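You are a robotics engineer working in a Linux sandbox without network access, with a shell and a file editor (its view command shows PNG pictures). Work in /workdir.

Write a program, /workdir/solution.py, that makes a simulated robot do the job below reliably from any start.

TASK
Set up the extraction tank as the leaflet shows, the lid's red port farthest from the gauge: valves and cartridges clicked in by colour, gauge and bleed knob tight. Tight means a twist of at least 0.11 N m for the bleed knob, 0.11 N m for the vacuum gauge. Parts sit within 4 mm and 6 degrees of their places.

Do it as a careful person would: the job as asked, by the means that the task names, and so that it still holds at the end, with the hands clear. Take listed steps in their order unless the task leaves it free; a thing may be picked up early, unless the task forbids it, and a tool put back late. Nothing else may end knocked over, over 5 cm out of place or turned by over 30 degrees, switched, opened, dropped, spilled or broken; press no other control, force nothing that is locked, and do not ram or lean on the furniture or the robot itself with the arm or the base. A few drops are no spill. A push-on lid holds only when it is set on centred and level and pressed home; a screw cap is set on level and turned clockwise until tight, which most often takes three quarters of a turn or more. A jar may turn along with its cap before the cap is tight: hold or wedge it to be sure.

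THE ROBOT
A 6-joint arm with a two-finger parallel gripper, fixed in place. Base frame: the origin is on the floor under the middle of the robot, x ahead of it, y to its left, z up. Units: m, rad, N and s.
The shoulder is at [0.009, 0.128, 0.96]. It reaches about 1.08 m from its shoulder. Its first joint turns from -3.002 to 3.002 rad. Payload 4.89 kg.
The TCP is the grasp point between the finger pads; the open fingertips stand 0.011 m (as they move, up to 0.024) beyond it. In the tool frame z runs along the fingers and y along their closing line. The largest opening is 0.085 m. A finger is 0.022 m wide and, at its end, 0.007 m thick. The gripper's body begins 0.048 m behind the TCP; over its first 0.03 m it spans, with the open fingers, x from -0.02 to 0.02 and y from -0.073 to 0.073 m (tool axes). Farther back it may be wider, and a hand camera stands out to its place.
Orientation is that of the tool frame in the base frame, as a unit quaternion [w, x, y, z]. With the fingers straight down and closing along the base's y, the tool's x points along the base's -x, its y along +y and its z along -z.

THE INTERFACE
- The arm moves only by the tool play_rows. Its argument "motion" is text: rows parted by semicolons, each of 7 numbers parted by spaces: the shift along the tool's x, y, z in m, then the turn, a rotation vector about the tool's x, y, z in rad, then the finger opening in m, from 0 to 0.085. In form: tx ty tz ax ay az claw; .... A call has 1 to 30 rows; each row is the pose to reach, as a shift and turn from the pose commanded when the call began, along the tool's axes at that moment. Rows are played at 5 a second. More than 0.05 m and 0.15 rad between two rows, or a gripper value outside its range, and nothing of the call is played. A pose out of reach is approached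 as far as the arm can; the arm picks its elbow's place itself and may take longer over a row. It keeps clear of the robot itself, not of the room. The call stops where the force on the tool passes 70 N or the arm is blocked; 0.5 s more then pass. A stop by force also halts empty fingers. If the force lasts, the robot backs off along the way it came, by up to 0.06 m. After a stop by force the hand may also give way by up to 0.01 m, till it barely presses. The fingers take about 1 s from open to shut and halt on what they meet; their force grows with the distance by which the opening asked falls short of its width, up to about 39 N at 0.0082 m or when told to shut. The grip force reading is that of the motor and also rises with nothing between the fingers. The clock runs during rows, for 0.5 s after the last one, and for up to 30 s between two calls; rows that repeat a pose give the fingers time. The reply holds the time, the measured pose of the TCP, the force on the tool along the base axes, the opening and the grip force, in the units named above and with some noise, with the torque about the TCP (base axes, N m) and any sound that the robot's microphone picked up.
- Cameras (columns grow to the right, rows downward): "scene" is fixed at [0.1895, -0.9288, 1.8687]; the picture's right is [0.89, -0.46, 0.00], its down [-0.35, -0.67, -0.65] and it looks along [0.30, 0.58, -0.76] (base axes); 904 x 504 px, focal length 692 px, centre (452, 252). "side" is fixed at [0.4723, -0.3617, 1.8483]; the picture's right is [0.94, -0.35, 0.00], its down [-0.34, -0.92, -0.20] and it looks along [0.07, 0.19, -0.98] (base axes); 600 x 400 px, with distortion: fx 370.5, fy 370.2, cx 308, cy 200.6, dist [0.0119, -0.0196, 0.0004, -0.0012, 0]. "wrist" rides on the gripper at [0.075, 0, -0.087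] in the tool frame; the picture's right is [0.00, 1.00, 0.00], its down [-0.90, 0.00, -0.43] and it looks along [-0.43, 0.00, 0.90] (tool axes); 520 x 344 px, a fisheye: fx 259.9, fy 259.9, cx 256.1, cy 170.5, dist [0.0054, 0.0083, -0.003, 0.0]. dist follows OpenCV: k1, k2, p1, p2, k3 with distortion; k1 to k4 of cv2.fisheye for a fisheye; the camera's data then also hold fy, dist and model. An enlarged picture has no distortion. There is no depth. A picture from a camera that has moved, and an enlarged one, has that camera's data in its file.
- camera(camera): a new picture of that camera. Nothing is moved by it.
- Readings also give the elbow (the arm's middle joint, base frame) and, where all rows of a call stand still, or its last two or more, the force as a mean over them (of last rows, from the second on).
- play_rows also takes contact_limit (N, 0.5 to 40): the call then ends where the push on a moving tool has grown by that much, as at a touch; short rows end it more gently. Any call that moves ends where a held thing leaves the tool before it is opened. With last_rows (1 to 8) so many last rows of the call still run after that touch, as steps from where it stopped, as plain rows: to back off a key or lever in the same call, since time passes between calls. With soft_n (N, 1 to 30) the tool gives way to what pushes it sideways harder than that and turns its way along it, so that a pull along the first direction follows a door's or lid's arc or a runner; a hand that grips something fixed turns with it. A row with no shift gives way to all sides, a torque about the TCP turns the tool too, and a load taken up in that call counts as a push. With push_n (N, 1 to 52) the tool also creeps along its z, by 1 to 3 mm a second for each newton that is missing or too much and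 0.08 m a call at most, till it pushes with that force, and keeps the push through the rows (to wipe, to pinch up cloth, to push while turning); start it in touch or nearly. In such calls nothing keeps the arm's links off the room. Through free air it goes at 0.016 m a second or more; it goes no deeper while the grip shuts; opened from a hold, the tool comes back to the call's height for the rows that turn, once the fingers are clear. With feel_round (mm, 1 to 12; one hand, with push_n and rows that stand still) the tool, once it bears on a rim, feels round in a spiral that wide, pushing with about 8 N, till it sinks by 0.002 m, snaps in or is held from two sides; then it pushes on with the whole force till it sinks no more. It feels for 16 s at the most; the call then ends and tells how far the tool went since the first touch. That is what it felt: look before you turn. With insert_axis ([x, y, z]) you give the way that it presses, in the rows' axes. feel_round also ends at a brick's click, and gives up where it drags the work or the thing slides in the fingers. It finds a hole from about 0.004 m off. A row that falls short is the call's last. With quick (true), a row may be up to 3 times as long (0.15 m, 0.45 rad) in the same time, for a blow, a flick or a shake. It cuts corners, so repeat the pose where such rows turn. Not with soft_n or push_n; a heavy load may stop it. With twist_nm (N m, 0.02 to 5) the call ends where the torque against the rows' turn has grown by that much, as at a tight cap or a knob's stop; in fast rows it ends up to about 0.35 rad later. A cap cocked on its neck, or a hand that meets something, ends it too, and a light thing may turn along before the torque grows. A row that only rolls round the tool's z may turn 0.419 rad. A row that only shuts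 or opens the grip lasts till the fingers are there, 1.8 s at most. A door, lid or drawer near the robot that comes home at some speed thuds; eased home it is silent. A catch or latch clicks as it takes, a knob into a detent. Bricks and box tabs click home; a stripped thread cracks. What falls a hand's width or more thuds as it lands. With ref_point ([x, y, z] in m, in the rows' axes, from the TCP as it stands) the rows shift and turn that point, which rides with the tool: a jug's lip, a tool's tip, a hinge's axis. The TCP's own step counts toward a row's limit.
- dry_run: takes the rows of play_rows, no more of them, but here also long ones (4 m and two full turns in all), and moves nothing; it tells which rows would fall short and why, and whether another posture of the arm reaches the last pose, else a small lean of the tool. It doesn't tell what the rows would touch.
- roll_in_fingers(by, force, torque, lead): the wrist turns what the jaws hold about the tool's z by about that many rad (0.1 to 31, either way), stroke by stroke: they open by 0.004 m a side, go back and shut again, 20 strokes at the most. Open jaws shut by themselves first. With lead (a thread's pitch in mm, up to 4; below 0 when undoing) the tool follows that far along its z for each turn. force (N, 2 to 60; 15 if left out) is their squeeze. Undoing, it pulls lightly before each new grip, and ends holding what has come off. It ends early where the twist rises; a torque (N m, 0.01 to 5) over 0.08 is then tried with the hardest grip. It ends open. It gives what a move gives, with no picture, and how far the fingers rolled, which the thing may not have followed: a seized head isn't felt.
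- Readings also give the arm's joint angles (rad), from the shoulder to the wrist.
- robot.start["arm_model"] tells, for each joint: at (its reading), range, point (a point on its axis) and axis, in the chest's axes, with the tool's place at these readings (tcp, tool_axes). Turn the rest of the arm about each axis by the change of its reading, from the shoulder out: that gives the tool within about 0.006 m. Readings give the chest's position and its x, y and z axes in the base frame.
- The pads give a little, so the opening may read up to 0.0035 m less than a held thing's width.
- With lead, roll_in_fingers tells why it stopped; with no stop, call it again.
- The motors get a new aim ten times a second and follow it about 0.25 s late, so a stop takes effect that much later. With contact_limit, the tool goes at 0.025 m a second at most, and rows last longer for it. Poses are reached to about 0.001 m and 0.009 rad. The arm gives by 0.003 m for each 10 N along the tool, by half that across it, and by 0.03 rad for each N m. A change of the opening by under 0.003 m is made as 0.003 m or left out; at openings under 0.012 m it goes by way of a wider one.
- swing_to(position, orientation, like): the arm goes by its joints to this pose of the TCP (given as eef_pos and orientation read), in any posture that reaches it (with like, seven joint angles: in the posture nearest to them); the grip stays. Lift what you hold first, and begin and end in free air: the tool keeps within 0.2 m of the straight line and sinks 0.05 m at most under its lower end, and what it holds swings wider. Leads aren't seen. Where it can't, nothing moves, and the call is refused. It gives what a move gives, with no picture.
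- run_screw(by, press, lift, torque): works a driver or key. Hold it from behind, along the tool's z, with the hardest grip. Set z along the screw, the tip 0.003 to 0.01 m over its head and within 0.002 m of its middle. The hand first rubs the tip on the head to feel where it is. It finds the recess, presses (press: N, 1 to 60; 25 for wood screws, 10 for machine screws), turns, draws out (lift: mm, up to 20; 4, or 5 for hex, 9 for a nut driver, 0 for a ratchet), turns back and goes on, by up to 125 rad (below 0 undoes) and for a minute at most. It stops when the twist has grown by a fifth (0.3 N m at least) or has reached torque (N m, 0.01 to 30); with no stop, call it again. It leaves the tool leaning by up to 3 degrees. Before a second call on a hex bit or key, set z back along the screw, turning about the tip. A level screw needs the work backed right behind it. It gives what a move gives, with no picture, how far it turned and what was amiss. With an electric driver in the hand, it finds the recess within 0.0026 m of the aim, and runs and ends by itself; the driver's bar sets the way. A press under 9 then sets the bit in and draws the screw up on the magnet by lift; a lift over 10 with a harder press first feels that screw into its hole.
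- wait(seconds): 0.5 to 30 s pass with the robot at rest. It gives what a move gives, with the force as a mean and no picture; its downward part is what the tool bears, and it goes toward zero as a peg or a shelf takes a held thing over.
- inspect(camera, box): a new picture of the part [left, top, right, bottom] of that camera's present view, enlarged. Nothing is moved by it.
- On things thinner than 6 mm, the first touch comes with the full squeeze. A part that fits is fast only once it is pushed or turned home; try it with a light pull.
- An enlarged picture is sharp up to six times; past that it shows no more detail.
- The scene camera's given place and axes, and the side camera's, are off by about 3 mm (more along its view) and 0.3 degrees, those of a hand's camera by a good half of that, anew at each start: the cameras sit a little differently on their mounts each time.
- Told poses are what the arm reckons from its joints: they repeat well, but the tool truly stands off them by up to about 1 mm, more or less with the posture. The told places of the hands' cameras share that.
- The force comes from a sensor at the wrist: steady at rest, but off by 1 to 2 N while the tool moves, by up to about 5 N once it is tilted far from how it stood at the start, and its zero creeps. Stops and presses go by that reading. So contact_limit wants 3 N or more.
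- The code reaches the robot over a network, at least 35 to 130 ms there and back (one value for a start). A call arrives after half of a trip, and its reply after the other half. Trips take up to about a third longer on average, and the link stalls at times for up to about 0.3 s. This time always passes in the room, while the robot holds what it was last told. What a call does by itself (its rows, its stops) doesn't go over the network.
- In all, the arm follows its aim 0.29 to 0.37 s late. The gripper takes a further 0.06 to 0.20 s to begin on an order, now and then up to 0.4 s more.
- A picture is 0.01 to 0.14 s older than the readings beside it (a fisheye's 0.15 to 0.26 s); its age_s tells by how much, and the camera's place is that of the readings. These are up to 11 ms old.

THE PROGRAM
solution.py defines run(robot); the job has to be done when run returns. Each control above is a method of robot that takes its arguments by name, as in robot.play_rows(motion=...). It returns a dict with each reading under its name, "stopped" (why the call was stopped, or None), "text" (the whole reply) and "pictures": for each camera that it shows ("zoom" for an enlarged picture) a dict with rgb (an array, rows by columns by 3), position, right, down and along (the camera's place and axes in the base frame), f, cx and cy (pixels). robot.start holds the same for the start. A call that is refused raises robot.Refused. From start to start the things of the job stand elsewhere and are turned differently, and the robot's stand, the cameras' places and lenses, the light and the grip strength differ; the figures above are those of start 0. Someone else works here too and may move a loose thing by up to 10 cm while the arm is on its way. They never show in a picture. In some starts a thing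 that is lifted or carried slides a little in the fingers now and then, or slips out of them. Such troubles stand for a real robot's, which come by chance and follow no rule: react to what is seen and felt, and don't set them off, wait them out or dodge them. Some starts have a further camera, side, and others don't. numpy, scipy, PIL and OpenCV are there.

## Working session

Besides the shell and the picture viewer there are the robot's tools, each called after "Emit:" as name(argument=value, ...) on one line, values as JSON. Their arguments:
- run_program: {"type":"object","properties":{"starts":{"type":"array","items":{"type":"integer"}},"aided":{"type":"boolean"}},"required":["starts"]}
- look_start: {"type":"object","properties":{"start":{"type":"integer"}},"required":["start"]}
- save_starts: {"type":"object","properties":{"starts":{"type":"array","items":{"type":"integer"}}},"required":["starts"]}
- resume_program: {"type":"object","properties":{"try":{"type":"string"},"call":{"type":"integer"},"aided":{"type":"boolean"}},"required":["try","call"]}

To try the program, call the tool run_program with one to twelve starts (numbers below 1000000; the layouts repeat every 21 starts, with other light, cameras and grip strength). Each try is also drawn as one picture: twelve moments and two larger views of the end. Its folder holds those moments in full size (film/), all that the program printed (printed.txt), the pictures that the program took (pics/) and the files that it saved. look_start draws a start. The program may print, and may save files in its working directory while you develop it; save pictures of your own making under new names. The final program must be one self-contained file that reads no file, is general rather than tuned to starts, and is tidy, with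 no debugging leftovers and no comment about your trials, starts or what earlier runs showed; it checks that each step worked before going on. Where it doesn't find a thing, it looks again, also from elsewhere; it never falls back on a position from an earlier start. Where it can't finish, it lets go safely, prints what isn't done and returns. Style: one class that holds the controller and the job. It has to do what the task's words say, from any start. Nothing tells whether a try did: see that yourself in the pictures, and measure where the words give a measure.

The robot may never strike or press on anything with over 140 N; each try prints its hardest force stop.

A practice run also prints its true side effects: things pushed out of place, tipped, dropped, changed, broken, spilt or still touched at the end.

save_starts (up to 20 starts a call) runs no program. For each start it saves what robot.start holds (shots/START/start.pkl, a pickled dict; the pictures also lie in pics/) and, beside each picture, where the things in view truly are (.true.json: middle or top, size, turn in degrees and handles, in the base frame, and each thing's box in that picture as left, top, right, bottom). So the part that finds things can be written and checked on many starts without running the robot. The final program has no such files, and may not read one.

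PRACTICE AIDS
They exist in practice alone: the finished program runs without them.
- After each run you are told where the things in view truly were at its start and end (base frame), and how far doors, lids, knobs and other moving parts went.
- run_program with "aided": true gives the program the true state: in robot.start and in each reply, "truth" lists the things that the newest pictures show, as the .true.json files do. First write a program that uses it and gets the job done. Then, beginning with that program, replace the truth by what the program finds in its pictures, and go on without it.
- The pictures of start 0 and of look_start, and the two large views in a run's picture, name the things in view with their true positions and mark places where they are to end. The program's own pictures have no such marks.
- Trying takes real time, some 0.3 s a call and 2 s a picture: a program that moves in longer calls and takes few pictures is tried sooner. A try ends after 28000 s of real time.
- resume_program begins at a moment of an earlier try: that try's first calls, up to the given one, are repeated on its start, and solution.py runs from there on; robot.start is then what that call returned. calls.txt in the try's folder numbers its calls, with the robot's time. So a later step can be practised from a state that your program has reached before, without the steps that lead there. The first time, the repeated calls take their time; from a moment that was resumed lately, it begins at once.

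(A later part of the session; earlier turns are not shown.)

```bash
cd /workdir && cat src/c_control.py src/d_job.py
```

```text
# ---------------------------------------------------------------- the controller and the job

class TankSetup:
    """Moves the arm, keeps track of the things on the bench and does the job."""

    WIDE = 0.085
    BENCH_GUESS = 0.75
    TRIES = 8
    GIVE = np.array([0.15, 0.15, 0.3]) * MM

    def __init__(self, robot):
        self.robot = robot
        self.opening = self.WIDE
        self.has_clicked = False
        self.read(robot.start)
        self.aim = self.tool
        self.learn_arm()
        self.mat = None
        self.held = None
        self.surveys = 0
        self.correction = frame()
        self.gains = 1.0
        shapes = {'tank': TANK, 'lid': LID, 'vial holder': HOLDER, 'vacuum gauge': GAUGE}
        shapes.update({f'{colour} cartridge': cartridge_shape(colour) for colour in LID_PORTS})
        shapes.update(dict.fromkeys(VIAL_HOLES, VIAL))
        shapes['bleed knob'] = KNOB
        shapes.update({f'{colour} valve': valve_shape(colour) for colour in LID_PORTS})
        self.things = {name: Record(name=name, model=model, pose=None, placed=False, done=False, troubles=0)
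                       for name, model in shapes.items()}
        self.tank, self.lid, self.holder = (self.things[name] for name in ('tank', 'lid', 'vial holder'))

    # ------------------------------------------------------------ the arm

    def learn_arm(self):
        """Takes the arm's measures and the hand camera's place from the start's data."""
        arm = self.robot.start['arm_model']
        points, axes = np.array(arm['point']), np.array(arm['axis'])
        side = axes[1]

        def span(a, b):
            return np.linalg.norm(np.cross(points[b] - points[a], side))

        centre = points[5] + axes[5] * ((points[6] - points[5]) @ axes[5])
        self.shoulder = points[0] + self.robot.start['chest position']
        self.stretch = span(1, 3) + span(3, 4) - 0.008
        self.wrist_side = (centre - points[0]) @ side
        self.wrist_length = np.linalg.norm(centre - points[5])
        self.hand_length = np.linalg.norm(arm['tcp'] - centre)
        self.roll_limit = arm['range'][6][1] - 0.1
        self.lens = self.robot.start['pictures']['wrist']
        axes = np.array([self.lens['right'], self.lens['down'], self.lens['along']]).T
        self.mount = inverse(self.tool) @ frame(self.lens['position'], axes)

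    def posture(self, tool):
        """The arm's posture at a tool pose: how far it is from full stretch, the roll and bend
        of its wrist, and where the wrist's joints are."""
        centre = tool[:3, 3] - self.hand_length * tool[:3, 2]
        offset = centre - self.shoulder
        swing = np.arctan2(offset[1], offset[0]) - np.arcsin(min(self.wrist_side / np.hypot(*offset[:2]), 1))
        side = np.array([-np.sin(swing), np.cos(swing), 0])
        inward = unit(np.cross(side, tool[:3, 2]))
        joint = centre + self.wrist_length * inward
        roll = np.arctan2(tool[:3, 0] @ np.cross(tool[:3, 2], inward), tool[:3, 0] @ inward)
        reach = joint - self.wrist_side * side - self.shoulder
        return Record(slack=self.stretch - np.linalg.norm(reach), roll=roll, bend=abs(side @ tool[:3, 2]),
                      outward=np.cross(side, Z), joints=np.array([centre, joint, joint - self.wrist_side * side]))

    def reachable(self, tool, roll_room=0.0):
        posture = self.posture(tool)
        return posture.slack > 0 and abs(posture.roll) < self.roll_limit - roll_room and posture.bend < 0.9

    def drawn_in(self, tool):
        """The pose, moved towards the robot as far as it takes to reach it."""
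        while (posture := self.posture(tool)).slack < 0:
            tool = frame(-0.003 * posture.outward) @ tool
        return tool

    def read(self, reply):
        w, x, y, z = reply['orientation']
        self.tool = frame(reply['eef_pos'], Rotation.from_quat([x, y, z, w]).as_matrix())
        self.width = reply['width']
        self.force = np.array(reply.get('mean force', reply['ft_force']))
        self.has_clicked |= any(sound in reply['text'].partition('heard')[2] for sound in ('snap', 'click'))
        self.reply = reply
        return reply

    def pause(self):
        """Lets the arm come to rest; gives the force on the tool."""
        self.read(self.robot.wait(seconds=0.5))
        return self.force

    def play(self, poses, openings=None, **options):
        """Plays tool poses as rows, counted from the pose last aimed at.

        Tells whether all were played; a stop that none of the options asks for is a trouble.
        """
        rows = list(zip(poses, openings or itertools.repeat(self.opening)))
        for first in range(0, len(rows), 30):
            steps = [(inverse(self.aim) @ pose, opening) for pose, opening in rows[first:first + 30]]
            motion = '; '.join(' '.join(f'{value:.6f}' for value in (*step[:3, 3], *rotation_vector(step), opening))
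                               for step, opening in steps)
            stopped = self.read(self.robot.play_rows(motion=motion, **options))['stopped']
            self.aim, self.opening = rows[first:first + 30][-1]
            if stopped or 'push_n' in options:
                self.aim = self.tool
            if stopped and not options:
                raise Trouble(f'the arm {stopped}')
            if stopped:
                return False
        return True

    def line(self, start, end, step=0.04):
        """Poses from start to end on a straight line, with the wrist rolling the way that it can."""
        tip = np.cross(start[:3, 2], end[:3, 2])
        tip = unit(tip) * np.arctan2(np.linalg.norm(tip), start[:3, 2] @ end[:3, 2])
        rolls = self.posture(start).roll, self.posture(end).roll
        poses = []
        for share in np.linspace(0, 1, 61)[1:]:
            pose = frame(start[:3, 3] + share * (end[:3, 3] - start[:3, 3]), frame(turn=share * tip)[:3, :3] @ start[:3, :3])
            poses.append(pose @ frame(turn=(rolls[0] + share * (rolls[1] - rolls[0]) - self.posture(pose).roll) * Z))
        if min(self.posture(pose).slack for pose in poses) < -0.004:
            poses = [self.drawn_in(pose) for pose in poses]
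        steps = [inverse(a) @ b for a, b in zip([start] + poses, poses)]
        effort = np.cumsum([max(np.linalg.norm(s[:3, 3]) / step, np.linalg.norm(rotation_vector(s)) / 0.125) + 1e-9
                            for s in steps])
        rows = []
        for mark in np.linspace(0, effort[-1], int(effort[-1]) + 2)[1:]:
            i = min(np.searchsorted(effort, mark), len(poses) - 1)
            before = effort[i - 1] if i else 0.0
            back = (effort[i] - mark) / (effort[i] - before)
            rows.append(poses[i] @ frame(-back * steps[i][:3, :3].T @ steps[i][:3, 3], -back * rotation_vector(steps[i])))
        return rows

    def glide(self, target, step=0.04, **options):
        """Moves straight to a pose from where the tool is; tells whether nothing stopped the move."""
        self.aim = self.tool
        return self.play(self.line(self.tool, target, step), **options)

    def home_in(self, target, within=0.3 * MM):
        """Removes what a move has left of the distance to a pose."""
        for _ in range(4):
            error = inverse(self.tool) @ target
            if np.linalg.norm(error[:3, 3]) < within and np.linalg.norm(rotation_vector(error)) < 0.005:
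                return
            self.glide(target)

    def travel(self, target):
        """Goes to a pose by rising over everything on the bench, crossing and coming down."""
        ceiling = self.ceiling()
        start = self.aim = self.tool
        up, over = (self.drawn_in(raised(pose, max(ceiling - self.lowest(pose), 0))) for pose in (start, target))
        crossing = self.line(up, over)
        crossing = [raised(pose, np.clip(ceiling - self.lowest(pose), 0, 0.02)) for pose in crossing]
        poses = self.line(start, up) + crossing + self.line(over, target, 0.012)
        return self.play(poses + [target])

    def lowest(self, tool):
        """The height of the lowest point of the hand and what it holds."""
        points = [(x, y, 0.025) for x in (-0.011, 0.011) for y in (-0.05, 0.05)] + [(0.095, 0, -0.08)]
        if self.held:
            points = np.vstack([points, apply(self.held.in_hand, self.held.thing.model.corners)])
        return min(apply(tool, points)[:, 2].min(), self.posture(tool).joints[:, 2].min() - 0.06)

    @staticmethod
    def top(thing):
        return apply(thing.pose, thing.model.corners)[:, 2].max()

    def ceiling(self):
        """A height at which the hand passes over everything on the bench."""
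        tops = [self.top(thing) for thing in self.things.values()
                if thing.pose is not None and not (self.held and thing is self.held.thing)]
        return max(tops + [self.mat[2, 3] + 0.08]) + 0.025

    def set_opening(self, opening):
        self.opening = opening
        self.play([self.aim] * 2)

    # ------------------------------------------------------------ looking

    def picture(self, point, radius):
        """An enlarged picture of the hand camera of what lies within radius of a point."""
        local = apply(inverse(self.tool @ self.mount), point)
        distance = np.linalg.norm(local)
        angle = np.arctan2(np.linalg.norm(local[:2]), local[2])
        middle = np.array([self.lens['cx'], self.lens['cy']]) + self.lens['f'] * angle * unit(local[:2])
        half = max(self.lens['f'] * np.arctan(radius / distance), 38)
        size = np.array(self.lens['rgb'].shape[1::-1])
        middle = np.clip(middle, min(half, 100), size - min(half, 100))
        box = np.r_[np.maximum(middle - half, 0), np.minimum(middle + half, size)]
        self.pause()
        picture = self.robot.inspect(camera='wrist', box=[int(value) for value in box])['pictures']['zoom']
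        view = make_view(picture, distance, self.gains)
        view.camera = view.told @ self.correction
        view.tool = self.tool
        for corners in finger_boxes(self.width):
            fill_hull(view.clear, project(view, apply(self.tool, list(itertools.product(*corners.T)))), 0)
        view.inner = cv2.erode(view.clear, np.ones((9, 9), np.uint8), borderValue=0)
        view.unclaimed = view.clear.copy()
        return view

    def viewpoint(self, point, distance, sideways=0.0, tilt=0.0, spin=0.0):
        """A reachable tool pose whose camera sees a point from above, clear of the fingers.

        The camera looks outwards by tilt (more if the arm is too short), stands off to one
        side by the angle sideways, and is turned about the vertical by spin.
        """
        offset = point - self.shoulder
        outward = np.arctan2(offset[1], offset[0]) - np.arcsin(min(self.wrist_side / np.hypot(*offset[:2]), 1))
        for more in np.arange(0, 1.2, 0.05):
            turn = (frame(turn=outward * Z) @ frame(turn=-(tilt + more) * Y) @ frame(turn=spin * Z)
                    @ frame(turn=(np.pi + 0.24) * Y))
            sight = turn[:3, :3] @ unit(np.array([-0.245, np.tan(sideways), 1]))
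            tool = frame(point - distance * sight) @ turn @ frame(-self.mount[:3, 3])
            if self.reachable(tool):
                return tool
        return self.drawn_in(tool)

    def view_from(self, point, radius, distance, **angles):
        tool = self.viewpoint(point, distance, **angles)
        self.travel(self.drawn_in(raised(tool, max(self.ceiling() - self.lowest(tool), 0))))
        return self.picture(point, radius)

    def find_mat(self):
        """Finds the work mat roughly in the scene camera's picture, to know where to look."""
        view = make_view(self.robot.camera(camera='scene')['pictures']['scene'], 1.2)
        view.unclaimed = view.clear
        teal = cv2.blur(np.float32(view.maps[SURFACES.index('mat')]), (5, 5)) / 200 + 0.5
        cell = 0.01
        grid = np.stack(np.meshgrid(np.arange(0.2, 1.4, cell), np.arange(-1, 1, cell), [self.BENCH_GUESS],
                                    indexing='ij'), -1)[:, :, 0]
        results = []
        for yaw in np.radians(np.arange(-180, 180, 3)):
            points = apply(frame(turn=yaw * Z), grid)
            cover = cv2.blur(sample(teal, project(view, points)), np.int32(2 * MAT.anchor.half[::-1] / cell),
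                             borderType=cv2.BORDER_CONSTANT)
            results.append((cover.max(), frame(points.reshape(-1, 3)[cover.argmax()], yaw * Z)))
        cover, pose = max(results, key=lambda pair: pair[0])
        if cover < 0.25:
            return None
        return fit_colours(MAT, pose @ frame(np.r_[-MAT.anchor.at, 0]), [view], [0.016, 0.016, 0, 0, 0, 0.04], 4)

    def overview(self, shift=0.0):
        """Overlapping pictures of the mat and the bench round it."""
        columns = np.linspace(-0.44, 0.4, 6) + shift
        if apply(inverse(self.mat), self.tool[:3, 3])[1] > 0:
            columns = columns[::-1]
        places = [(-0.15 + shift / 2, y, 0) for y in columns] + [(shift / 2, y, 0) for y in columns[::-1]]
        return [self.view_from(apply(self.mat, place), 0.2, 0.36, tilt=0.3) for place in places]

    # ------------------------------------------------------------ keeping track of things

    def loose(self):
        return [thing for thing in self.things.values()
                if not thing.placed and not (self.held and thing is self.held.thing)]

    def others(self, *excluded):
        """The shapes and poses of the known things but these."""
        return [(thing.model, thing.pose) for thing in self.things.values()
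                if thing.pose is not None and not any(thing is other for other in excluded)]

    def claim(self, views, obstacles):
        for view in views:
            view.unclaimed = view.clear.copy()
            for model, pose in obstacles + [(LEAFLET, self.mat @ LEAFLET_PLACE)]:
                claim_pixels(view, model, pose)

    def find_tank(self):
        """Finds the tank, the mat and the hand camera's true place; gives the views of the bench."""
        for attempt in range(3):
            self.mat = self.find_mat()
            if self.mat is None:
                self.glide(frame(0.1 * Z, (-0.4, 0.8, 0)[attempt] * Z) @ self.tool)
                continue
            views = self.overview(0.04 * attempt)
            self.gains = balance(views)
            for view in views:
                develop(view, self.gains)
            pose, quality = max((settle(TANK, guess, best_views(TANK, guess, views))
                                 for guess in (self.mat, search(TANK, views, (self.mat, (-0.15, -0.25), (0.1, 0), 0))[0])
                                 if guess is not None and len(best_views(TANK, guess, views)) > 1),
                                key=lambda pair: pair[1], default=(None, 0))
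            if quality > TANK.least:
                break
        else:
            raise Trouble('the tank was not found')
        self.tank.pose, self.tank.placed = pose, True
        ports = apply(pose, np.mean(list(TANK_PORTS.values()), 0) * MM)
        close = [self.view_from(ports, 0.055, distance, tilt=tilt, spin=spin) for distance, tilt, spin in
                 ((0.2, 0.2, -1.5), (0.36, 0.1, -1.5), (0.2, 0.1, 0), (0.24, 0.95, 0), (0.2, 0.2, 1.5), (0.36, 0.1, 1.5))]
        self.correction = fit_camera([self.tank], close, self.correction, (5, 4, 3, 2, 1.5, 1, 0.7, 0.5))
        self.correction = fit_camera([self.tank], close + views, self.correction, (1.5, 1, 0.7, 0.5, 0.4))
        self.mat = max((fit_edges(MAT, guess, views, [0.004, 0.004, 0.004, 1e-4, 1e-4, 0.02], (4, 3, 2, 1.5, 1))
                        for guess in (self.tank.pose, self.mat)), key=lambda pose: edge_match(MAT, pose, views))
        return views

    def survey(self, views=None):
        """Finds all things that are not yet in their places."""
        self.surveys += 1
        views = views or self.overview(0.05 * np.sin(2.4 * self.surveys))
        loose = self.loose()
        self.claim(views, self.others(*loose))
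        for thing in loose:
            thing.pose = None
        regions = [(self.mat, (-0.3, -0.58), (0.16, 0.52), 0)]
        if self.surveys > 1:
            tank = apply(inverse(self.mat), self.tank.pose[:3, 3])[:2]
            floors = (0.035, 0.088) if self.lid.placed else (0.035,)
            regions += [(self.mat, tank - (0.06, 0.16), tank + (0.06, 0.12), floor) for floor in floors]
        identify(loose, views, regions, self.others())
        self.note('survey ' + ', '.join(thing.name for thing in loose if thing.pose is None))

    def examine(self, thing):
        """Measures a thing and its neighbours from close by; tells whether it is where it was."""
        model = thing.model
        point = apply(thing.pose, model.middle)
        radius, distance = model.size + (0.02 if model.flat else 0.045), 0.28 if model.flat else 0.24
        angles = [(-0.45, 0.1), (0, 0.6), (0.45, 0.1)]
        if model.kind == 'vial' and not is_standing(thing.pose):
            outward = self.posture(frame(point, np.pi * Y)).outward
            axis = thing.pose[:3, 2] * np.sign(thing.pose[:3, 2] @ outward)
            angles.append((0.7 * axis @ np.cross(Z, outward), 0.9 * axis @ outward))
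        views = [self.view_from(point, radius, distance, sideways=sideways, tilt=tilt) for sideways, tilt in angles]
        for other in self.loose():
            if other is not thing and other.pose is not None and len(best_views(other.model, other.pose, views)) > 2:
                self.claim(views, self.others(other))
                pose, quality = settle(other.model, other.pose, views)
                if quality > other.model.least + 0.1 and np.linalg.norm(pose[:3, 3] - other.pose[:3, 3]) < 0.008:
                    other.pose = pose
        self.claim(views, self.others(thing))
        pose, quality = settle(model, thing.pose, views)
        if not model.flat:
            near = apply(inverse(self.mat), point)[:2]
            floor = max(apply(pose, model.corners)[:, 2].min() - self.mat[2, 3] - 0.015, 0)
            region = self.mat, near - 0.035, near + 0.035, floor
            pose, quality = max((pose, quality - oddness(model, pose, region) + 0.03),
                                search(model, views, region, self.others(thing)), key=lambda pair: pair[1])
        self.note('examine', thing, pose, quality, views)
        if quality < model.least:
            return False
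        thing.pose = mouth_up(pose, views) if model.kind == 'vial' else pose
        return True

    def locate(self, thing):
        """Makes sure of where a thing is, searching the whole bench if need be."""
        for attempt in range(4):
            if attempt or thing.pose is None:
                self.survey()
            if thing.pose is not None and self.examine(thing):
                return
        raise Trouble(f'the {thing.name} was not found')

    # ------------------------------------------------------------ planning grips

    def stance(self, ground, bare, tool, width, gaps):
        """How good it is for the hand to come down to a pose, and the best of the gaps to leave
        between each finger and a thing of that width; None if it can't be there.

        ground is the relief of the bench with the thing, and bare that without it.
        """
        tilt = np.arccos(np.clip(-tool[2, 2], -1, 1))
        if tilt > 1.15 or headroom(bare, apply(tool, gap_points(round(width, 4))), 1).min() < 0.5 * MM:
            return None
        if not (self.reachable(tool, 0.1) and self.reachable(raised(tool, 0.06), 0.1)):
            return None
        posture = self.posture(tool)
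        if headroom(ground, posture.joints, 55).min() < 0.065:
            return None
        options = []
        for gap in gaps:
            opening = min(width + 2 * gap, self.WIDE)
            fingers, body = (apply(tool, points) for points in hand_points(round(opening, 4)))
            if roomy := sum(headroom(ground, body, margin).min() > 0.002 for margin in (5, 8)):
                clear = sum(headroom(ground, fingers, margin).min() > 0.8 * MM for margin in FINGER_MARGINS)
                options += [((0, 2, 3, 3.5)[clear - 1] + 2 * (roomy - 2), opening)] if clear else []
        if not options:
            return None
        room, opening = max(options)
        return Record(tool=tool, opening=opening,
                      merit=room - 1.6 * tilt ** 2 - 0.12 * abs(posture.roll) - 2 * ramp(posture.bend, 0.6, 0.9))

    def plan(self, thing, goals, grips, rise=lambda grip: 0.0):
        """The best way to take a thing and bring it to one of the goal poses, or None.

        rise tells for a grip how far above the goal the thing is let go; None rules the grip out.
        """
        model = thing.model
        bare, taking = relief(self.mat, self.others(thing)), relief(self.mat, self.others())
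        giving = relief(self.mat, self.others(thing) + [(model, goals[0])]) if len(goals) < 3 else bare
        spins = np.linspace(0, 2 * np.pi, 24, endpoint=False)
        best = None
        for grip in sorted(grips, key=lambda grip: -grip.firmness):
            if rise(grip) is None:
                continue
            bonus = grip.firmness - 150 * rise(grip)
            if best and bonus + 7 < best.merit:
                continue

            def first(poses, ground, gaps):
                stances = [self.stance(ground, bare, pose @ grip.tool, grip.width, gaps) for pose in poses]
                return max(filter(None, stances), key=lambda stance: stance.merit, default=None)

            ends = [raised(goal, rise(grip)) for goal in goals]
            if model.flat:
                pairs = [([thing.pose @ frame(turn=spin * Z)], [end @ frame(turn=spin * Z) for end in ends]) for spin in spins]
            else:
                pairs = [(spun(thing.pose, 24), [pose for end in ends for pose in spun(end, 24 if is_standing(end) else 2)])]
            for starts, finishes in pairs:
                take = first(starts, taking, (0.0025, 0.004, 0.006, 0.009))
                give = take and first(finishes, giving, (0.003, 0.005))
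                if give and (not best or bonus + take.merit + give.merit > best.merit):
                    in_hand = inverse(take.tool) @ (thing.pose if model.flat else take.tool @ inverse(grip.tool))
                    best = Record(thing=thing, grip=grip, take=take, give=give, in_hand=in_hand,
                                  goal=raised(give.tool @ in_hand, -rise(grip)), rise=rise(grip),
                                  merit=bonus + take.merit + give.merit)
        return best
```

```bash
cd /workdir && cat src/e_hand.py
```

```text
    # ------------------------------------------------------------ taking and carrying

    def creep(self, target, limit=4.0):
        """Moves slowly to a pose, but only up to a touch; gives the distance that is left."""
        self.glide(target, step=0.003, contact_limit=limit)
        return np.linalg.norm(target[:3, 3] - self.tool[:3, 3])

    def descend(self, target):
        """Creeps down to a pose, going on after a stop until the tool is there or gets no further."""
        left = self.creep(target)
        while left > 4.5 * MM:
            before, left = left, self.creep(target)
            if left > before - MM:
                break
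        return left

    def ease_off(self):
        """Stops pushing."""
        self.play([self.tool] * 2)

    def holding(self):
        if self.held is None:
            return False
        least = 0.0025 if self.held.grip.angle is None else self.held.grip.width - 0.0035
        return least < self.width < self.held.grip.width + 0.0025

    def check_hold(self):
        if not self.holding():
            raise Trouble(f'the {self.held.thing.name} is not between the fingers')

    def take(self, plan):
        """Grips a thing as planned and lifts it."""
        thing, model = plan.thing, plan.thing.model
        self.opening = plan.take.opening
        self.travel(raised(plan.take.tool, 0.03))
        views = [self.picture(apply(thing.pose, model.middle), model.size + 0.012)]
        self.claim(views, self.others(thing))
        pose = self.refit_at_rest(thing, views)
        quality = match(model, pose, views)
        self.note('late', thing, pose, quality, views, thing.pose)
        if quality < 0.6 * model.least:
            thing.pose = None
            raise Trouble(f'the {thing.name} is no longer where it was')
        target = pose @ inverse(thing.pose) @ plan.take.tool
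        thing.pose = target @ plan.in_hand
        self.home_in(raised(target, 0.028))
        if self.descend(target) > 2.5 * MM and self.creep(target) > 2.5 * MM:
            raise Trouble(f'the fingers met something beside the {thing.name}')
        if self.reply['stopped']:
            self.glide(raised(self.tool, MM))
        plan.in_hand = centred(inverse(self.tool) @ thing.pose, plan.grip)
        self.held = plan
        self.set_opening(0.0)
        self.note('closed', thing)
        self.check_hold()
        if self.creep(raised(self.tool, 0.025), 10) > 5 * MM:
            raise Trouble(f'the {thing.name} did not come up')
        self.check_hold()
        thing.pose = None

    def refit_at_rest(self, thing, views):
        """A thing's pose after it may have rolled or rocked a little."""
        if thing.model.flat or is_standing(thing.pose):
            return thing.pose
        start = spun(thing.pose, 1)[0]
        pose = fit_edges(thing.model, start, views, [2e-4, 0.002, 2e-4, 0.05, 0.003, 1e-4], (3, 2, 1.2, 0.8, 0.5))
        return pose @ inverse(start) @ thing.pose

    def check_in_hand(self):
        """Measures how the held thing sits between the fingers."""
        self.check_hold()
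        held, model = self.held, self.held.thing.model
        pose = self.tool @ held.in_hand
        views = [self.picture(apply(pose, model.middle), model.size + 0.012)]
        held.idle_force = self.force
        fitted = pose if held.grip.angle is None else fit_held(model, pose, views)
        self.note('in hand', held.thing, fitted, match(model, fitted, views), views, pose)
        held.in_hand = inverse(self.tool) @ fitted

    def tool_for(self, pose):
        """The tool's pose that brings the held thing to a pose."""
        return pose @ inverse(self.held.in_hand)

    def lower(self, goal, depth, rise=0.0):
        """Carries the held thing over a goal that lies at a depth and lowers it up to a touch,
        or to a rise above the goal; gives how high above the goal it then is."""
        self.travel(self.tool_for(raised(goal, depth + 0.015)))
        self.check_in_hand()
        self.home_in(self.tool_for(raised(goal, depth + 0.005)))
        self.descend(self.tool_for(raised(goal, rise or -0.003)))
        self.check_hold()
        self.note('lowered %.1f' % (1e3 * self.height_over(goal)), self.held.thing)
        return self.height_over(goal)

    def height_over(self, goal):
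        return (self.tool @ self.held.in_hand)[2, 3] - goal[2, 3]

    def feel_round(self, radius):
        """Feels round with the held thing, pushing lightly downwards, until it sinks in."""
        down = [round(-value, 4) for value in self.tool[2, :3]]
        self.play([self.aim] * 8, push_n=6, insert_axis=down, feel_round=radius)
        self.check_hold()

    def bear_down(self, loads, gives_way=True):
        """Pushes the held thing down with one load after the other, until it clicks or is as low as
        planned; gives how high above its goal it then is.

        The hand either gives way to the sides, or keeps its line so that the thing can't tip over.
        """
        held = self.held
        self.pause()
        start = self.tool
        for load in loads:
            if self.has_clicked or self.height_over(held.goal) < held.rise + 0.3 * MM:
                break
            axes = self.tool[:3, :3]
            shift = axes @ (self.GIVE * ((self.force - held.idle_force - load * Z) @ axes))
            if not gives_way:
                shift[:2] = start[:2, 3] - self.tool[:2, 3]
            self.play([frame(share * shift) @ self.aim for share in (0.5, 1)], contact_limit=40)
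            self.pause()
            self.note('bear %d h %.1f dF %s' % (load, 1e3 * self.height_over(held.goal), (self.force - held.idle_force).round(1)), held.thing)
        self.check_hold()
        return self.height_over(held.goal)

    def let_go(self, opening):
        """Opens the fingers and draws them up; notes where the thing was left."""
        self.ease_off()
        self.held.thing.pose = self.tool @ self.held.in_hand
        self.held = None
        self.set_opening(opening)
        self.glide(raised(self.tool, 0.03), step=0.01)

    # ------------------------------------------------------------ making room

    def resting_poses(self, thing, upright, to_regrip=True):
        """For each way that a thing may point, upright or lying, its roomiest spot on the robot's side
        of the mat; to_regrip asks for spots from which the hand can take it by its top end."""
        model = thing.model
        ground = relief(self.mat, self.others(thing))
        room = MM * cv2.distanceTransform(np.uint8(np.abs(ground.heights[1]) < MM), cv2.DIST_L2, 5)
        places = level_grid((-0.2, -0.36), (-0.06, 0.34), 0.005).reshape(-1, 1, 3)
        grips = sorted(across_grips(model), key=lambda grip: -grip.firmness - 100 * grip.foot)
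        grips = [next(grip for grip in grips if np.isclose(grip.angle, angle) and (upright or grip.depth < 6.5 * MM))
                 for angle in ((0,) if upright else (np.pi / 4, -np.pi / 4))]
        poses = []
        for angle in np.linspace(0, 2 * np.pi, 2 if upright else 12, endpoint=False):
            turned = frame(turn=angle * Z) @ frame(turn=(0 if upright else -np.pi / 2) * Y) @ frame(-model.middle)
            corners = apply(turned, model.corners)
            cells = np.int32(((places + corners)[..., :2] - RELIEF_CORNER) / MM)
            merit = np.minimum(room[cells[..., 0], cells[..., 1]].min(1), 0.06)
            merit -= 0.03 * np.linalg.norm(places[:, 0] - (-0.15, 0, 0), axis=1)
            while merit.max() > 0:
                place = places[merit.argmax(), 0]
                pose = self.mat @ frame(place - corners[:, 2].min() * Z) @ turned
                if not to_regrip or any(self.stance(ground, ground, spin @ grip.tool, grip.width, (0.006,))
                                        for grip in grips for spin in spun(pose, 12 if upright else 2)):
                    poses.append((merit.max(), pose))
                    break
                merit[np.linalg.norm(places[:, 0] - place, axis=1) < 0.03] = 0
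        best = max((merit for merit, _ in poses), default=0)
        return [pose for merit, pose in poses if merit > 0.5 * best]

    def set_down(self, goal):
        self.lower(goal, 0.0)
        self.let_go(self.held.give.opening)

    def restage(self, thing):
        """Moves a thing to a free spot, upright if it has to be and can be; tells whether there was a way."""
        model = thing.model
        grips = across_grips(model)
        ways = [(True, True, grips)] * (model.kind not in ('valve', 'cartridge'))
        ways += [(False, to_regrip, choice) for to_regrip in (True, False) for choice in (grips, rough_grips(model))
                 if not model.flat]
        for upright, to_regrip, choice in ways:
            goals = [goal for goal in self.resting_poses(thing, upright, to_regrip)
                     if goal[:3, 2] @ thing.pose[:3, 2] < 0.9 or np.linalg.norm(goal[:3, 3] - thing.pose[:3, 3]) > 0.03]
            if goals and (plan := self.plan(thing, goals, choice)):
                self.note(f'restage upright={upright} angle={plan.grip.angle}', thing)
                self.take(plan)
                self.set_down(plan.goal)
                return True
        return False

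    def make_room(self, thing):
        """Moves a thing that can't be taken as needed to a free spot, or else what lies nearest to it."""
        if self.restage(thing):
            return
        middle = apply(thing.pose, thing.model.middle)
        gaps = [(np.linalg.norm(apply(other.pose, other.model.corners) - middle, axis=1).min(), other)
                for other in self.loose() if other is not thing and other.pose is not None]
        for gap, other in sorted(gaps, key=lambda pair: pair[0]):
            if gap < 0.07 and self.examine(other) and self.restage(other):
                return
        raise Trouble(f'there is no room for the fingers at the {thing.name}')

    def fetch(self, thing, goals, rise):
        """Takes a thing in such a way that it can be brought to one of the goals."""
        for _ in range(5):
            if plan := self.plan(thing, goals, across_grips(thing.model), rise):
                self.note(f'plan angle={np.degrees(plan.grip.angle):.0f} firm={plan.grip.firmness:.1f} foot={plan.grip.foot * 1e3:.1f} rise={plan.rise * 1e3:.1f} merit={plan.merit:.1f} open={plan.take.opening * 1e3:.1f}', thing)
                self.take(plan)
                return plan
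            self.make_room(thing)
            self.locate(thing)
        raise Trouble(f'the {thing.name} could not be taken')

    def put_away(self):
        """Sets the held thing down on a free spot that suits its grip, or else where it came from."""
        held, thing = self.held, self.held.thing
        self.ease_off()
        if self.creep(raised(self.tool, 0.025), 8) > 5 * MM:
            raise Trouble(f'the {thing.name} did not come up')
        goals = self.resting_poses(thing, True, False) if thing.model.kind not in ('valve', 'cartridge') else []
        if not thing.model.flat:
            goals = [pose for goal in goals + self.resting_poses(thing, False, False) for pose in spun(goal, 72)]
        bare = relief(self.mat, self.others(thing))
        stances = [self.stance(bare, bare, self.tool_for(goal), held.grip.width, (0.003, 0.005)) for goal in goals]
        held.give = max(filter(None, stances), key=lambda stance: stance.merit, default=held.take)
        self.set_down(held.give.tool @ held.in_hand)

    def recover(self):
        """Empties the hand and brings it up after a step went wrong."""
        if self.held and self.held.thing.pose is None and self.width > 0.0025:
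            with contextlib.suppress(Trouble):
                self.put_away()
        if self.holding():
            self.let_go(self.held.give.opening)
        elif self.held:
            self.held = None
            self.set_opening(min(self.width + 0.013, self.WIDE))
        self.glide(raised(self.tool, max(self.ceiling() - self.lowest(self.tool), 0.01)), step=0.01)
```

```bash
cd /workdir && ls runs | tail -24 | tr '\n' ' '; echo; for r in runs/028_*; do echo == $r; grep -h -E "confirm lid|lowered.* lid|felt.* lid" $r/log.txt 2>/dev/null | cut -c1-190; grep -h -E "follow lid" $r/log.txt | sed -n '1p;$p' | cut -c1-190; done; grep -l "LID OFF" runs/*/log.txt
```

```text
026_start5 026_start7 027_start10 027_start11 027_start12 027_start13 027_start16 027_start17 027_start18 027_start19 027_start6 027_start7 027_start8 027_start9 028_start0 028_start11 028_start13 028_start16 028_start17 028_start23 028_start26 028_start35 028_start36 028_start7 
== runs/028_start0
[929|471] lowered 6.2 lid tcp [ 796.4 -151.7  869.9] w 15.5 F [ 1.1 -1.  -1.8] T [0.13, 0.16, 0.0] in row 3: the force on the tool changed by as much a 
[933|473] felt 0.3 lid tcp [ 796.1 -152.   864. ] w 15.5 F [ 1.2  0.  -0.1] T [-0.06, 0.03, 0.04] in row 2: the force on the tool changed by as much a 
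[943|482] confirm lid at [ 794.7 -151.3  840.4] tilt 0.0 q 0.96 moved [-1.1 -0.4 -0.2] [-0.1  0.3 -0. ] | err [ 0.7 -0.3 -1.6] tilt 0 (42)
[943|482] follow lid at [ 794.7 -151.3  840.9] tilt 0.0 q 0.96 moved [0.7 0.1 0. ] [ 0.1 -0.3  0.2] | err [ 0.7 -0.3 -1.1] tilt 0 (41)
[1918|1135] follow lid at [ 796.3 -149.6  840.4] tilt 0.0 q 0.96 moved [0.2 0.5 0. ] [0.  0.  0.1] | err [ 1.3  0.4 -1.6] tilt 0 (86)
== runs/028_start11
[1151|595] lowered 1.3 lid tcp [842.1  48.7 869.2] w 16.1 F [ 0.9 -0.7 -0.4] T [0.18, 0.14, 0.01] in row 6: the force on the tool changed by as much a 
[1163|604] confirm lid at [842.2  48.  840.2] tilt 0.0 q 0.95 moved [-0.1  0.2  1. ] [-0.  -0.1  0. ] | err [-0.8 -1.  -1.8] tilt 0 (51)
[1163|604] follow lid at [842.2  48.  840.6] tilt 0.0 q 0.95 moved [ 0.1 -0.1 -0. ] [ 0.   0.1 -0.1] | err [-0.8 -1.  -1.4] tilt 0 (50)
[2123|1236] follow lid at [841.7  48.6 840.2] tilt 0.0 q 0.95 moved [-0.4 -0.2 -0. ] [-0.  -0.   0.3] | err [-0.3 -1.4 -1.8] tilt 0 (92)
== runs/028_start13
[995|505] lowered 1.4 lid tcp [ 841.4 -102.3  870. ] w 15.9 F [ 0.3  0.1 -1.6] T [-0.02, 0.05, 0.02] in row 2: the force on the tool changed by as much a 
[1006|514] confirm lid at [ 842.4 -102.9  841.1] tilt 0.0 q 0.92 moved [-0.6  0.1  0.7] [-0.  -0.   0.1] | err [ 0.4 -0.9 -0.9] tilt 0 (45)
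[1006|514] follow lid at [ 842.4 -102.9  842.1] tilt 0.0 q 0.92 moved [ 0.7 -0.5 -0. ] [ 0.   0.  -0.5] | err [ 0.4 -0.9  0.1] tilt 0 (44)
[1946|1147] follow lid at [ 841.8 -105.2  841.1] tilt 0.0 q 0.95 moved [ 0.3 -0.1  0. ] [ 0. -0.  0.] | err [-0.2 -1.2 -0.9] tilt 0 (86)
== runs/028_start16
[991|471] lowered 1.1 lid tcp [844.2  51.8 869.9] w 16.1 F [-1.4  1.8  0.2] T [-0.07, -0.15, 0.06] in row 6: the force on the tool changed by as much a 
[1002|480] confirm lid at [844.   52.  841.5] tilt 0.0 q 0.91 moved [0.2 0.4 0.7] [-0.  -0.  -0.2] | err [ 0.   1.  -0.5] tilt 0 (42)
[1002|480] follow lid at [844.   52.  841.8] tilt 0.0 q 0.91 moved [ 0.  -0.1 -0. ] [0.  0.  0.1] | err [ 0.   1.  -0.2] tilt 0 (41)
[1976|1093] follow lid at [848.7  52.4 841.5] tilt 0.0 q 0.93 moved [0.2 0.2 0. ] [-0.  0. -0.] | err [-0.3  0.4 -0.5] tilt 0 (83)
== runs/028_start17
[1044|535] lowered 1.3 lid tcp [842.7 -99.8 870.7] w 15.5 F [-0.1  0.  -2.2] T [-0.01, -0.01, 0.01] in row 6: the force on the tool changed by as much a 
[1055|544] confirm lid at [843.2 -99.1 841. ] tilt 0.0 q 0.96 moved [0.3 0.1 0.8] [-0.1 -0.3 -0.1] | err [ 0.2 -0.1 -1. ] tilt 0 (48)
[1055|544] follow lid at [843.2 -99.1 841.7] tilt 0.0 q 0.96 moved [-0.2  0.   0. ] [ 0.1  0.3 -0.1] | err [ 0.2 -0.1 -0.3] tilt 0 (47)
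[2041|1185] follow lid at [844.7 -97.6 841. ] tilt 0.0 q 0.96 moved [0.1 0.2 0. ] [-0.  -0.   0.2] | err [ 0.7 -0.6 -1. ] tilt 0 (92)
== runs/028_start23
[947|465] lowered 0.9 lid tcp [793.6 -49.2 863.1] w 16.0 F [-0.8 -0.3  0. ] T [-0.08, -0.09, -0.03] in row 6: the force on the tool changed by as much a 
[958|474] confirm lid at [793.7 -48.6 840.1] tilt 0.0 q 0.95 moved [0.3 0.3 0.8] [0.3 0.  0.1] | err [ 0.7  0.4 -1.9] tilt 0 (42)
[958|474] follow lid at [793.7 -48.6 840.2] tilt 0.0 q 0.95 moved [ 0.4  0.1 -0. ] [-0.3 -0.  -0. ] | err [ 0.7  0.4 -1.8] tilt 0 (41)
[1831|1065] follow lid at [793.1 -48.7 840.1] tilt 0.0 q 0.96 moved [-0.2  0.   0. ] [-0. -0.  0.] | err [ 0.1  0.3 -1.9] tilt 0 (80)
== runs/028_start26
[923|471] lowered 0.9 lid tcp [841.   50.5 862.7] w 16.0 F [-0.5  0.6 -0.2] T [-0.09, -0.12, 0.0] in row 6: the force on the tool changed by as much a 
[933|480] confirm lid at [841.   50.4 840.3] tilt 0.0 q 0.96 moved [0.3 0.2 1.1] [0.  0.1 0.1] | err [-1.   0.4 -1.7] tilt 0 (42)
[933|480] follow lid at [841.   50.4 840.2] tilt 0.0 q 0.96 moved [-0.3  0.1 -0. ] [-0.  -0.1  0. ] | err [-1.   0.4 -1.8] tilt 0 (41)
[1897|1118] follow lid at [840.9  51.4 840.3] tilt 0.0 q 0.95 moved [ 0.1 -0.1  0. ] [ 0.   0.  -0.1] | err [-0.1  0.4 -1.7] tilt 0 (86)
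== runs/028_start35
[971|473] lowered -1.5 lid tcp [ 707.5 -251.3  792.9] w 15.6 F [ 1.2 -0.5  0.8] T [0.15, 0.11, -0.09] in row 3: the force on the tool changed by as much a 
[1013|504] lowered 5.2 lid tcp [ 804.9 -386.5  870.2] w 15.6 F [ 1.3  1.2 -1.2] T [-0.15, 0.2, 0.02] in row 3: the force on the tool changed by as much a 
[1031|506] felt -0.7 lid tcp [ 808.7 -387.2  864.3] w 15.6 F [-2.1  1.9  3.2] T [-0.1, 0.1, 0.09] in row 2: the force on the tool changed by as much a 
[1042|515] confirm lid at [ 808.2 -387.9  842. ] tilt 0.0 q 0.93 moved [3.4 2.3 0.8] [-0.  -0.5 -0.6] | err [ 0.2 -0.9  0. ] tilt 0 (45)
[1086|550] lowered 6.9 lid tcp [ 815.8 -387.8  871.5] w 15.6 F [0.5 0.  0.6] T [-0.02, 0.08, -0.03] in row 3: the force on the tool changed by as much a 
[1106|553] felt 4.1 lid tcp [ 813.  -390.3  868.7] w 15.6 F [3.6 1.4 1.2] T [-0.28, 0.13, 0.05] in row 3: the force on the tool changed by as much a 
[1120|563] lowered -1.8 lid tcp [ 717.3 -256.6  790. ] w 15.6 F [1.3 1.  2. ] T [-0.13, 0.02, 0.1]  
[1168|597] lowered 1.2 lid tcp [ 806.9 -384.4  865. ] w 15.6 F [ 1.5  1.  -1.5] T [-0.13, 0.23, 0.04] in row 6: the force on the tool changed by as much a 
[1178|606] confirm lid at [ 805.9 -385.4  842.2] tilt 0.0 q 0.95 moved [0.1 0.1 1. ] [-0.   0.1 -0.1] | err [-0.1 -1.4  0.2] tilt 0 (56)
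[1042|515] follow lid at [ 808.2 -387.9  840.5] tilt 0.0 q 0.93 moved [-0.3 -0.1  0. ] [0.  0.5 1.1] | err [ 0.2 -0.9 -1.5] tilt 0 (44)
[2407|1405] follow lid at [ 806.1 -387.5  842.2] tilt 0.0 q 0.90 moved [0.5 0.1 0. ] [-0.  -0.  -0.2] | err [ 0.1 -1.5  0.2] tilt 0 (112)
== runs/028_start36
[1152|571] lowered 4.4 lid tcp [843.3  48.9 872.4] w 16.0 F [ 0.2  0.3 -1.1] T [-0.06, 0.01, 0.04] in row 3: the force on the tool changed by as much a 
[1172|574] felt -0.2 lid tcp [841.   50.3 867.8] w 16.0 F [0.3 0.7 1.2] T [-0.12, -0.08, 0.0] in row 2: the force on the tool changed by as much a 
[1183|583] confirm lid at [840.2  50.9 840.8] tilt 0.0 q 0.94 moved [-3.1  1.5  1. ] [-0.   0.6 -0.2] | err [ 0.2 -0.1 -1.2] tilt 0 (51)
[1183|583] follow lid at [840.2  50.9 839.6] tilt 0.0 q 0.94 moved [0.4 0.3 0. ] [ 0.  -0.6  0.2] | err [ 0.2 -0.1 -2.4] tilt 0 (50)
[2175|1232] follow lid at [842.   51.  840.8] tilt 0.0 q 0.95 moved [ 0.3 -0.1  0. ] [ 0. -0.  0.] | err [-0.  -1.  -1.2] tilt 0 (95)
== runs/028_start7
[1176|585] lowered 0.6 lid tcp [842.4 151.5 862.3] w 15.6 F [ 0.1  0.2 -0.3] T [-0.11, -0.03, 0.05] in row 6: the force on the tool changed by as much a 
[1187|594] confirm lid at [842.8 151.9 840. ] tilt 0.0 q 0.95 moved [-0.1  0.1  0.6] [ 0.1 -0.2 -0.1] | err [-0.2  0.9 -2. ] tilt 0 (51)
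[1187|594] follow lid at [842.8 151.9 840. ] tilt 0.0 q 0.95 moved [ 0.1  0.3 -0. ] [-0.1  0.2  0.4] | err [-0.2  0.9 -2. ] tilt 0 (50)
[2190|1250] follow lid at [844.3 153.1 840. ] tilt 0.0 q 0.94 moved [ 0.3 -0.   0. ] [ 0. -0. -0.] | err [ 0.3  1.1 -2. ] tilt 0 (92)
```

```bash
cd /workdir && grep -h "twists" runs/028_*/log.txt | cut -c1-130
```

```text
[378|158] twists [0.09 0.1  0.1  0.1  0.12 0.12 0.12 0.13 0.15 0.15 0.17] h -1.6 n 26 bleed knob tcp [ 767.  -280.3  828.7] w 21.6
[597|249] twists [0.1  0.09 0.11 0.12] h -1.0 n 21 vacuum gauge tcp [ 811.8 -280.2  842.1] w 41.0 F [ 0.4 -0.7 -0.1] T [0.07, 0.07
[606|255] twists [0.12 0.13 0.15 0.16 0.15] h -1.2 n 22 vacuum gauge tcp [ 811.4 -281.   842.6] w 42.1 F [ 0.1 -0.6 -0.2] T [0.05,
[388|153] twists [0.05 0.09 0.11 0.12 0.13 0.13 0.13 0.15 0.17] h -1.0 n 26 bleed knob tcp [815.9 -80.9 825.8] w 21.6 F [ 0.3 -0.8
[616|247] twists [0.09 0.1  0.11 0.12] h -0.7 n 21 vacuum gauge tcp [859.6 -81.8 841.7] w 41.6 F [ 0.4 -1.4  2.6] T [0.16, 0.08, 0
[627|254] twists [0.12 0.13 0.13 0.14 0.16 0.16] h -0.9 n 22 vacuum gauge tcp [859.6 -81.7 841.4] w 41.6 F [ 0.3 -0.8  0.3] T [0.0
[448|188] twists [0.06 0.08 0.08 0.07 0.11 0.12 0.12 0.13 0.15 0.15 0.18] h -1.3 n 26 bleed knob tcp [ 815.7 -230.5  827.5] w 21.9
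[672|282] twists [0.09 0.1  0.11 0.12] h -0.5 n 21 vacuum gauge tcp [ 859.6 -231.7  842.3] w 41.3 F [-0.5 -0.3  0.5] T [0.03, -0.0
[682|289] twists [0.12 0.12 0.13 0.14 0.16 0.16] h -0.8 n 22 vacuum gauge tcp [ 859.8 -231.7  842.8] w 41.6 F [ 0.2 -0.3  3.8] T [
[395|152] twists [0.12 0.13 0.15 0.15 0.15] h -1.0 n 26 bleed knob tcp [816.4 -79.7 828. ] w 22.1 F [-0.3 -0.3 -0.7] T [0.03, -0.0
[640|253] twists [0.08 0.1  0.1  0.14 0.14 0.12 0.15 0.15 0.16] h -0.4 n 22 vacuum gauge tcp [860.4 -79.  843.2] w 42.1 F [-1.8  1
[384|160] twists [0.08 0.08 0.11 0.11 0.09 0.13 0.13 0.13 0.13 0.13 0.15 0.16 0.18] h -0.9 n 26 bleed knob tcp [ 816.2 -229.6  828
[723|315] twists [0.1  0.11 0.12 0.12 0.12] h -0.3 n 21 vacuum gauge tcp [ 860.7 -229.4  841.7] w 41.2 F [ 0.8 -0.9 -0.9] T [0.11,
[734|322] twists [0.12 0.13 0.14 0.15 0.15 0.16] h -0.5 n 22 vacuum gauge tcp [ 860.7 -229.4  842.6] w 41.6 F [ 0.1 -0.6 -1. ] T [
[381|153] twists [0.09 0.11 0.14 0.12 0.14 0.14 0.16 0.17] h -1.9 n 26 bleed knob tcp [ 766.1 -179.4  826.2] w 22.0 F [-0.1 -0.5  
[600|242] twists [0.09 0.11 0.12 0.12] h 0.7 n 21 vacuum gauge tcp [ 810.6 -179.1  842.2] w 41.2 F [ 0.3 -0.7  3. ] T [0.1, 0.02, 
[611|249] twists [0.12 0.14 0.14 0.14 0.16 0.17] h 0.5 n 22 vacuum gauge tcp [ 810.3 -179.1  842. ] w 41.6 F [-1.6 -0.8  0.6] T [0
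[380|155] twists [0.1  0.11 0.12 0.13 0.13 0.14 0.15 0.16] h -0.9 n 26 bleed knob tcp [815.6 -80.5 827.9] w 22.1 F [-0.4  0.1  4.2
[598|248] twists [0.1  0.11 0.11 0.12] h -0.9 n 21 vacuum gauge tcp [858.9 -80.1 840.9] w 41.2 F [-1.4  4.1  0.3] T [-0.15, -0.08,
[610|256] twists [0.12 0.11 0.14 0.12 0.16 0.16 0.16] h -1.1 n 22 vacuum gauge tcp [859.2 -81.2 841.3] w 41.7 F [-0.2  0.4 -0.2] T
[387|155] twists [0.11 0.12 0.12 0.12 0.13 0.15 0.15 0.17] h -0.5 n 26 bleed knob tcp [ 696.6 -458.1  829.7] w 22.0 F [-3.2  2.3  
[624|251] twists [0.08 0.1  0.1  0.1 ] h -1.2 n 21 vacuum gauge tcp [ 727.6 -490.2  842.8] w 41.6 F [ 0.   0.4 -0.7] T [-0.01, 0.0
[637|260] twists [0.1  0.13 0.12 0.12 0.14 0.15 0.16 0.17] h -1.5 n 22 vacuum gauge tcp [ 727.7 -490.3  843.1] w 42.0 F [ 0.5 -0.1
[392|153] twists [0.11 0.12 0.13 0.14 0.14 0.16] h -0.6 n 26 bleed knob tcp [815.9 -80.3 827.7] w 22.1 F [ 0.5 -0.6  3.8] T [0.06,
[628|250] twists [0.05 0.07 0.1  0.1  0.1  0.12 0.11] h -0.4 n 21 vacuum gauge tcp [859.8 -81.4 841.4] w 41.6 F [ 0.3 -0.5  1. ] T
[641|258] twists [0.11 0.13 0.13 0.14 0.14 0.15 0.16] h -0.6 n 22 vacuum gauge tcp [860.1 -81.4 841.6] w 41.3 F [-0.6  0.3  0.9] T
[621|274] twists [0.08 0.1  0.1  0.11 0.1  0.12 0.14 0.15 0.16 0.16] h -1.6 n 26 bleed knob tcp [816.   20.8 826.6] w 21.6 F [-0.4
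[847|367] twists [0.03 0.1  0.11] h -0.9 n 21 vacuum gauge tcp [860.4  21.4 841.1] w 42.0 F [ 0.1  1.1 -0.2] T [-0.14, 0.06, 0.12]
[859|375] twists [0.11 0.13 0.14 0.13 0.15 0.14 0.16] h -1.1 n 22 vacuum gauge tcp [860.4  21.4 841.3] w 41.1 F [-0.3  0.3 -0.5] T
```

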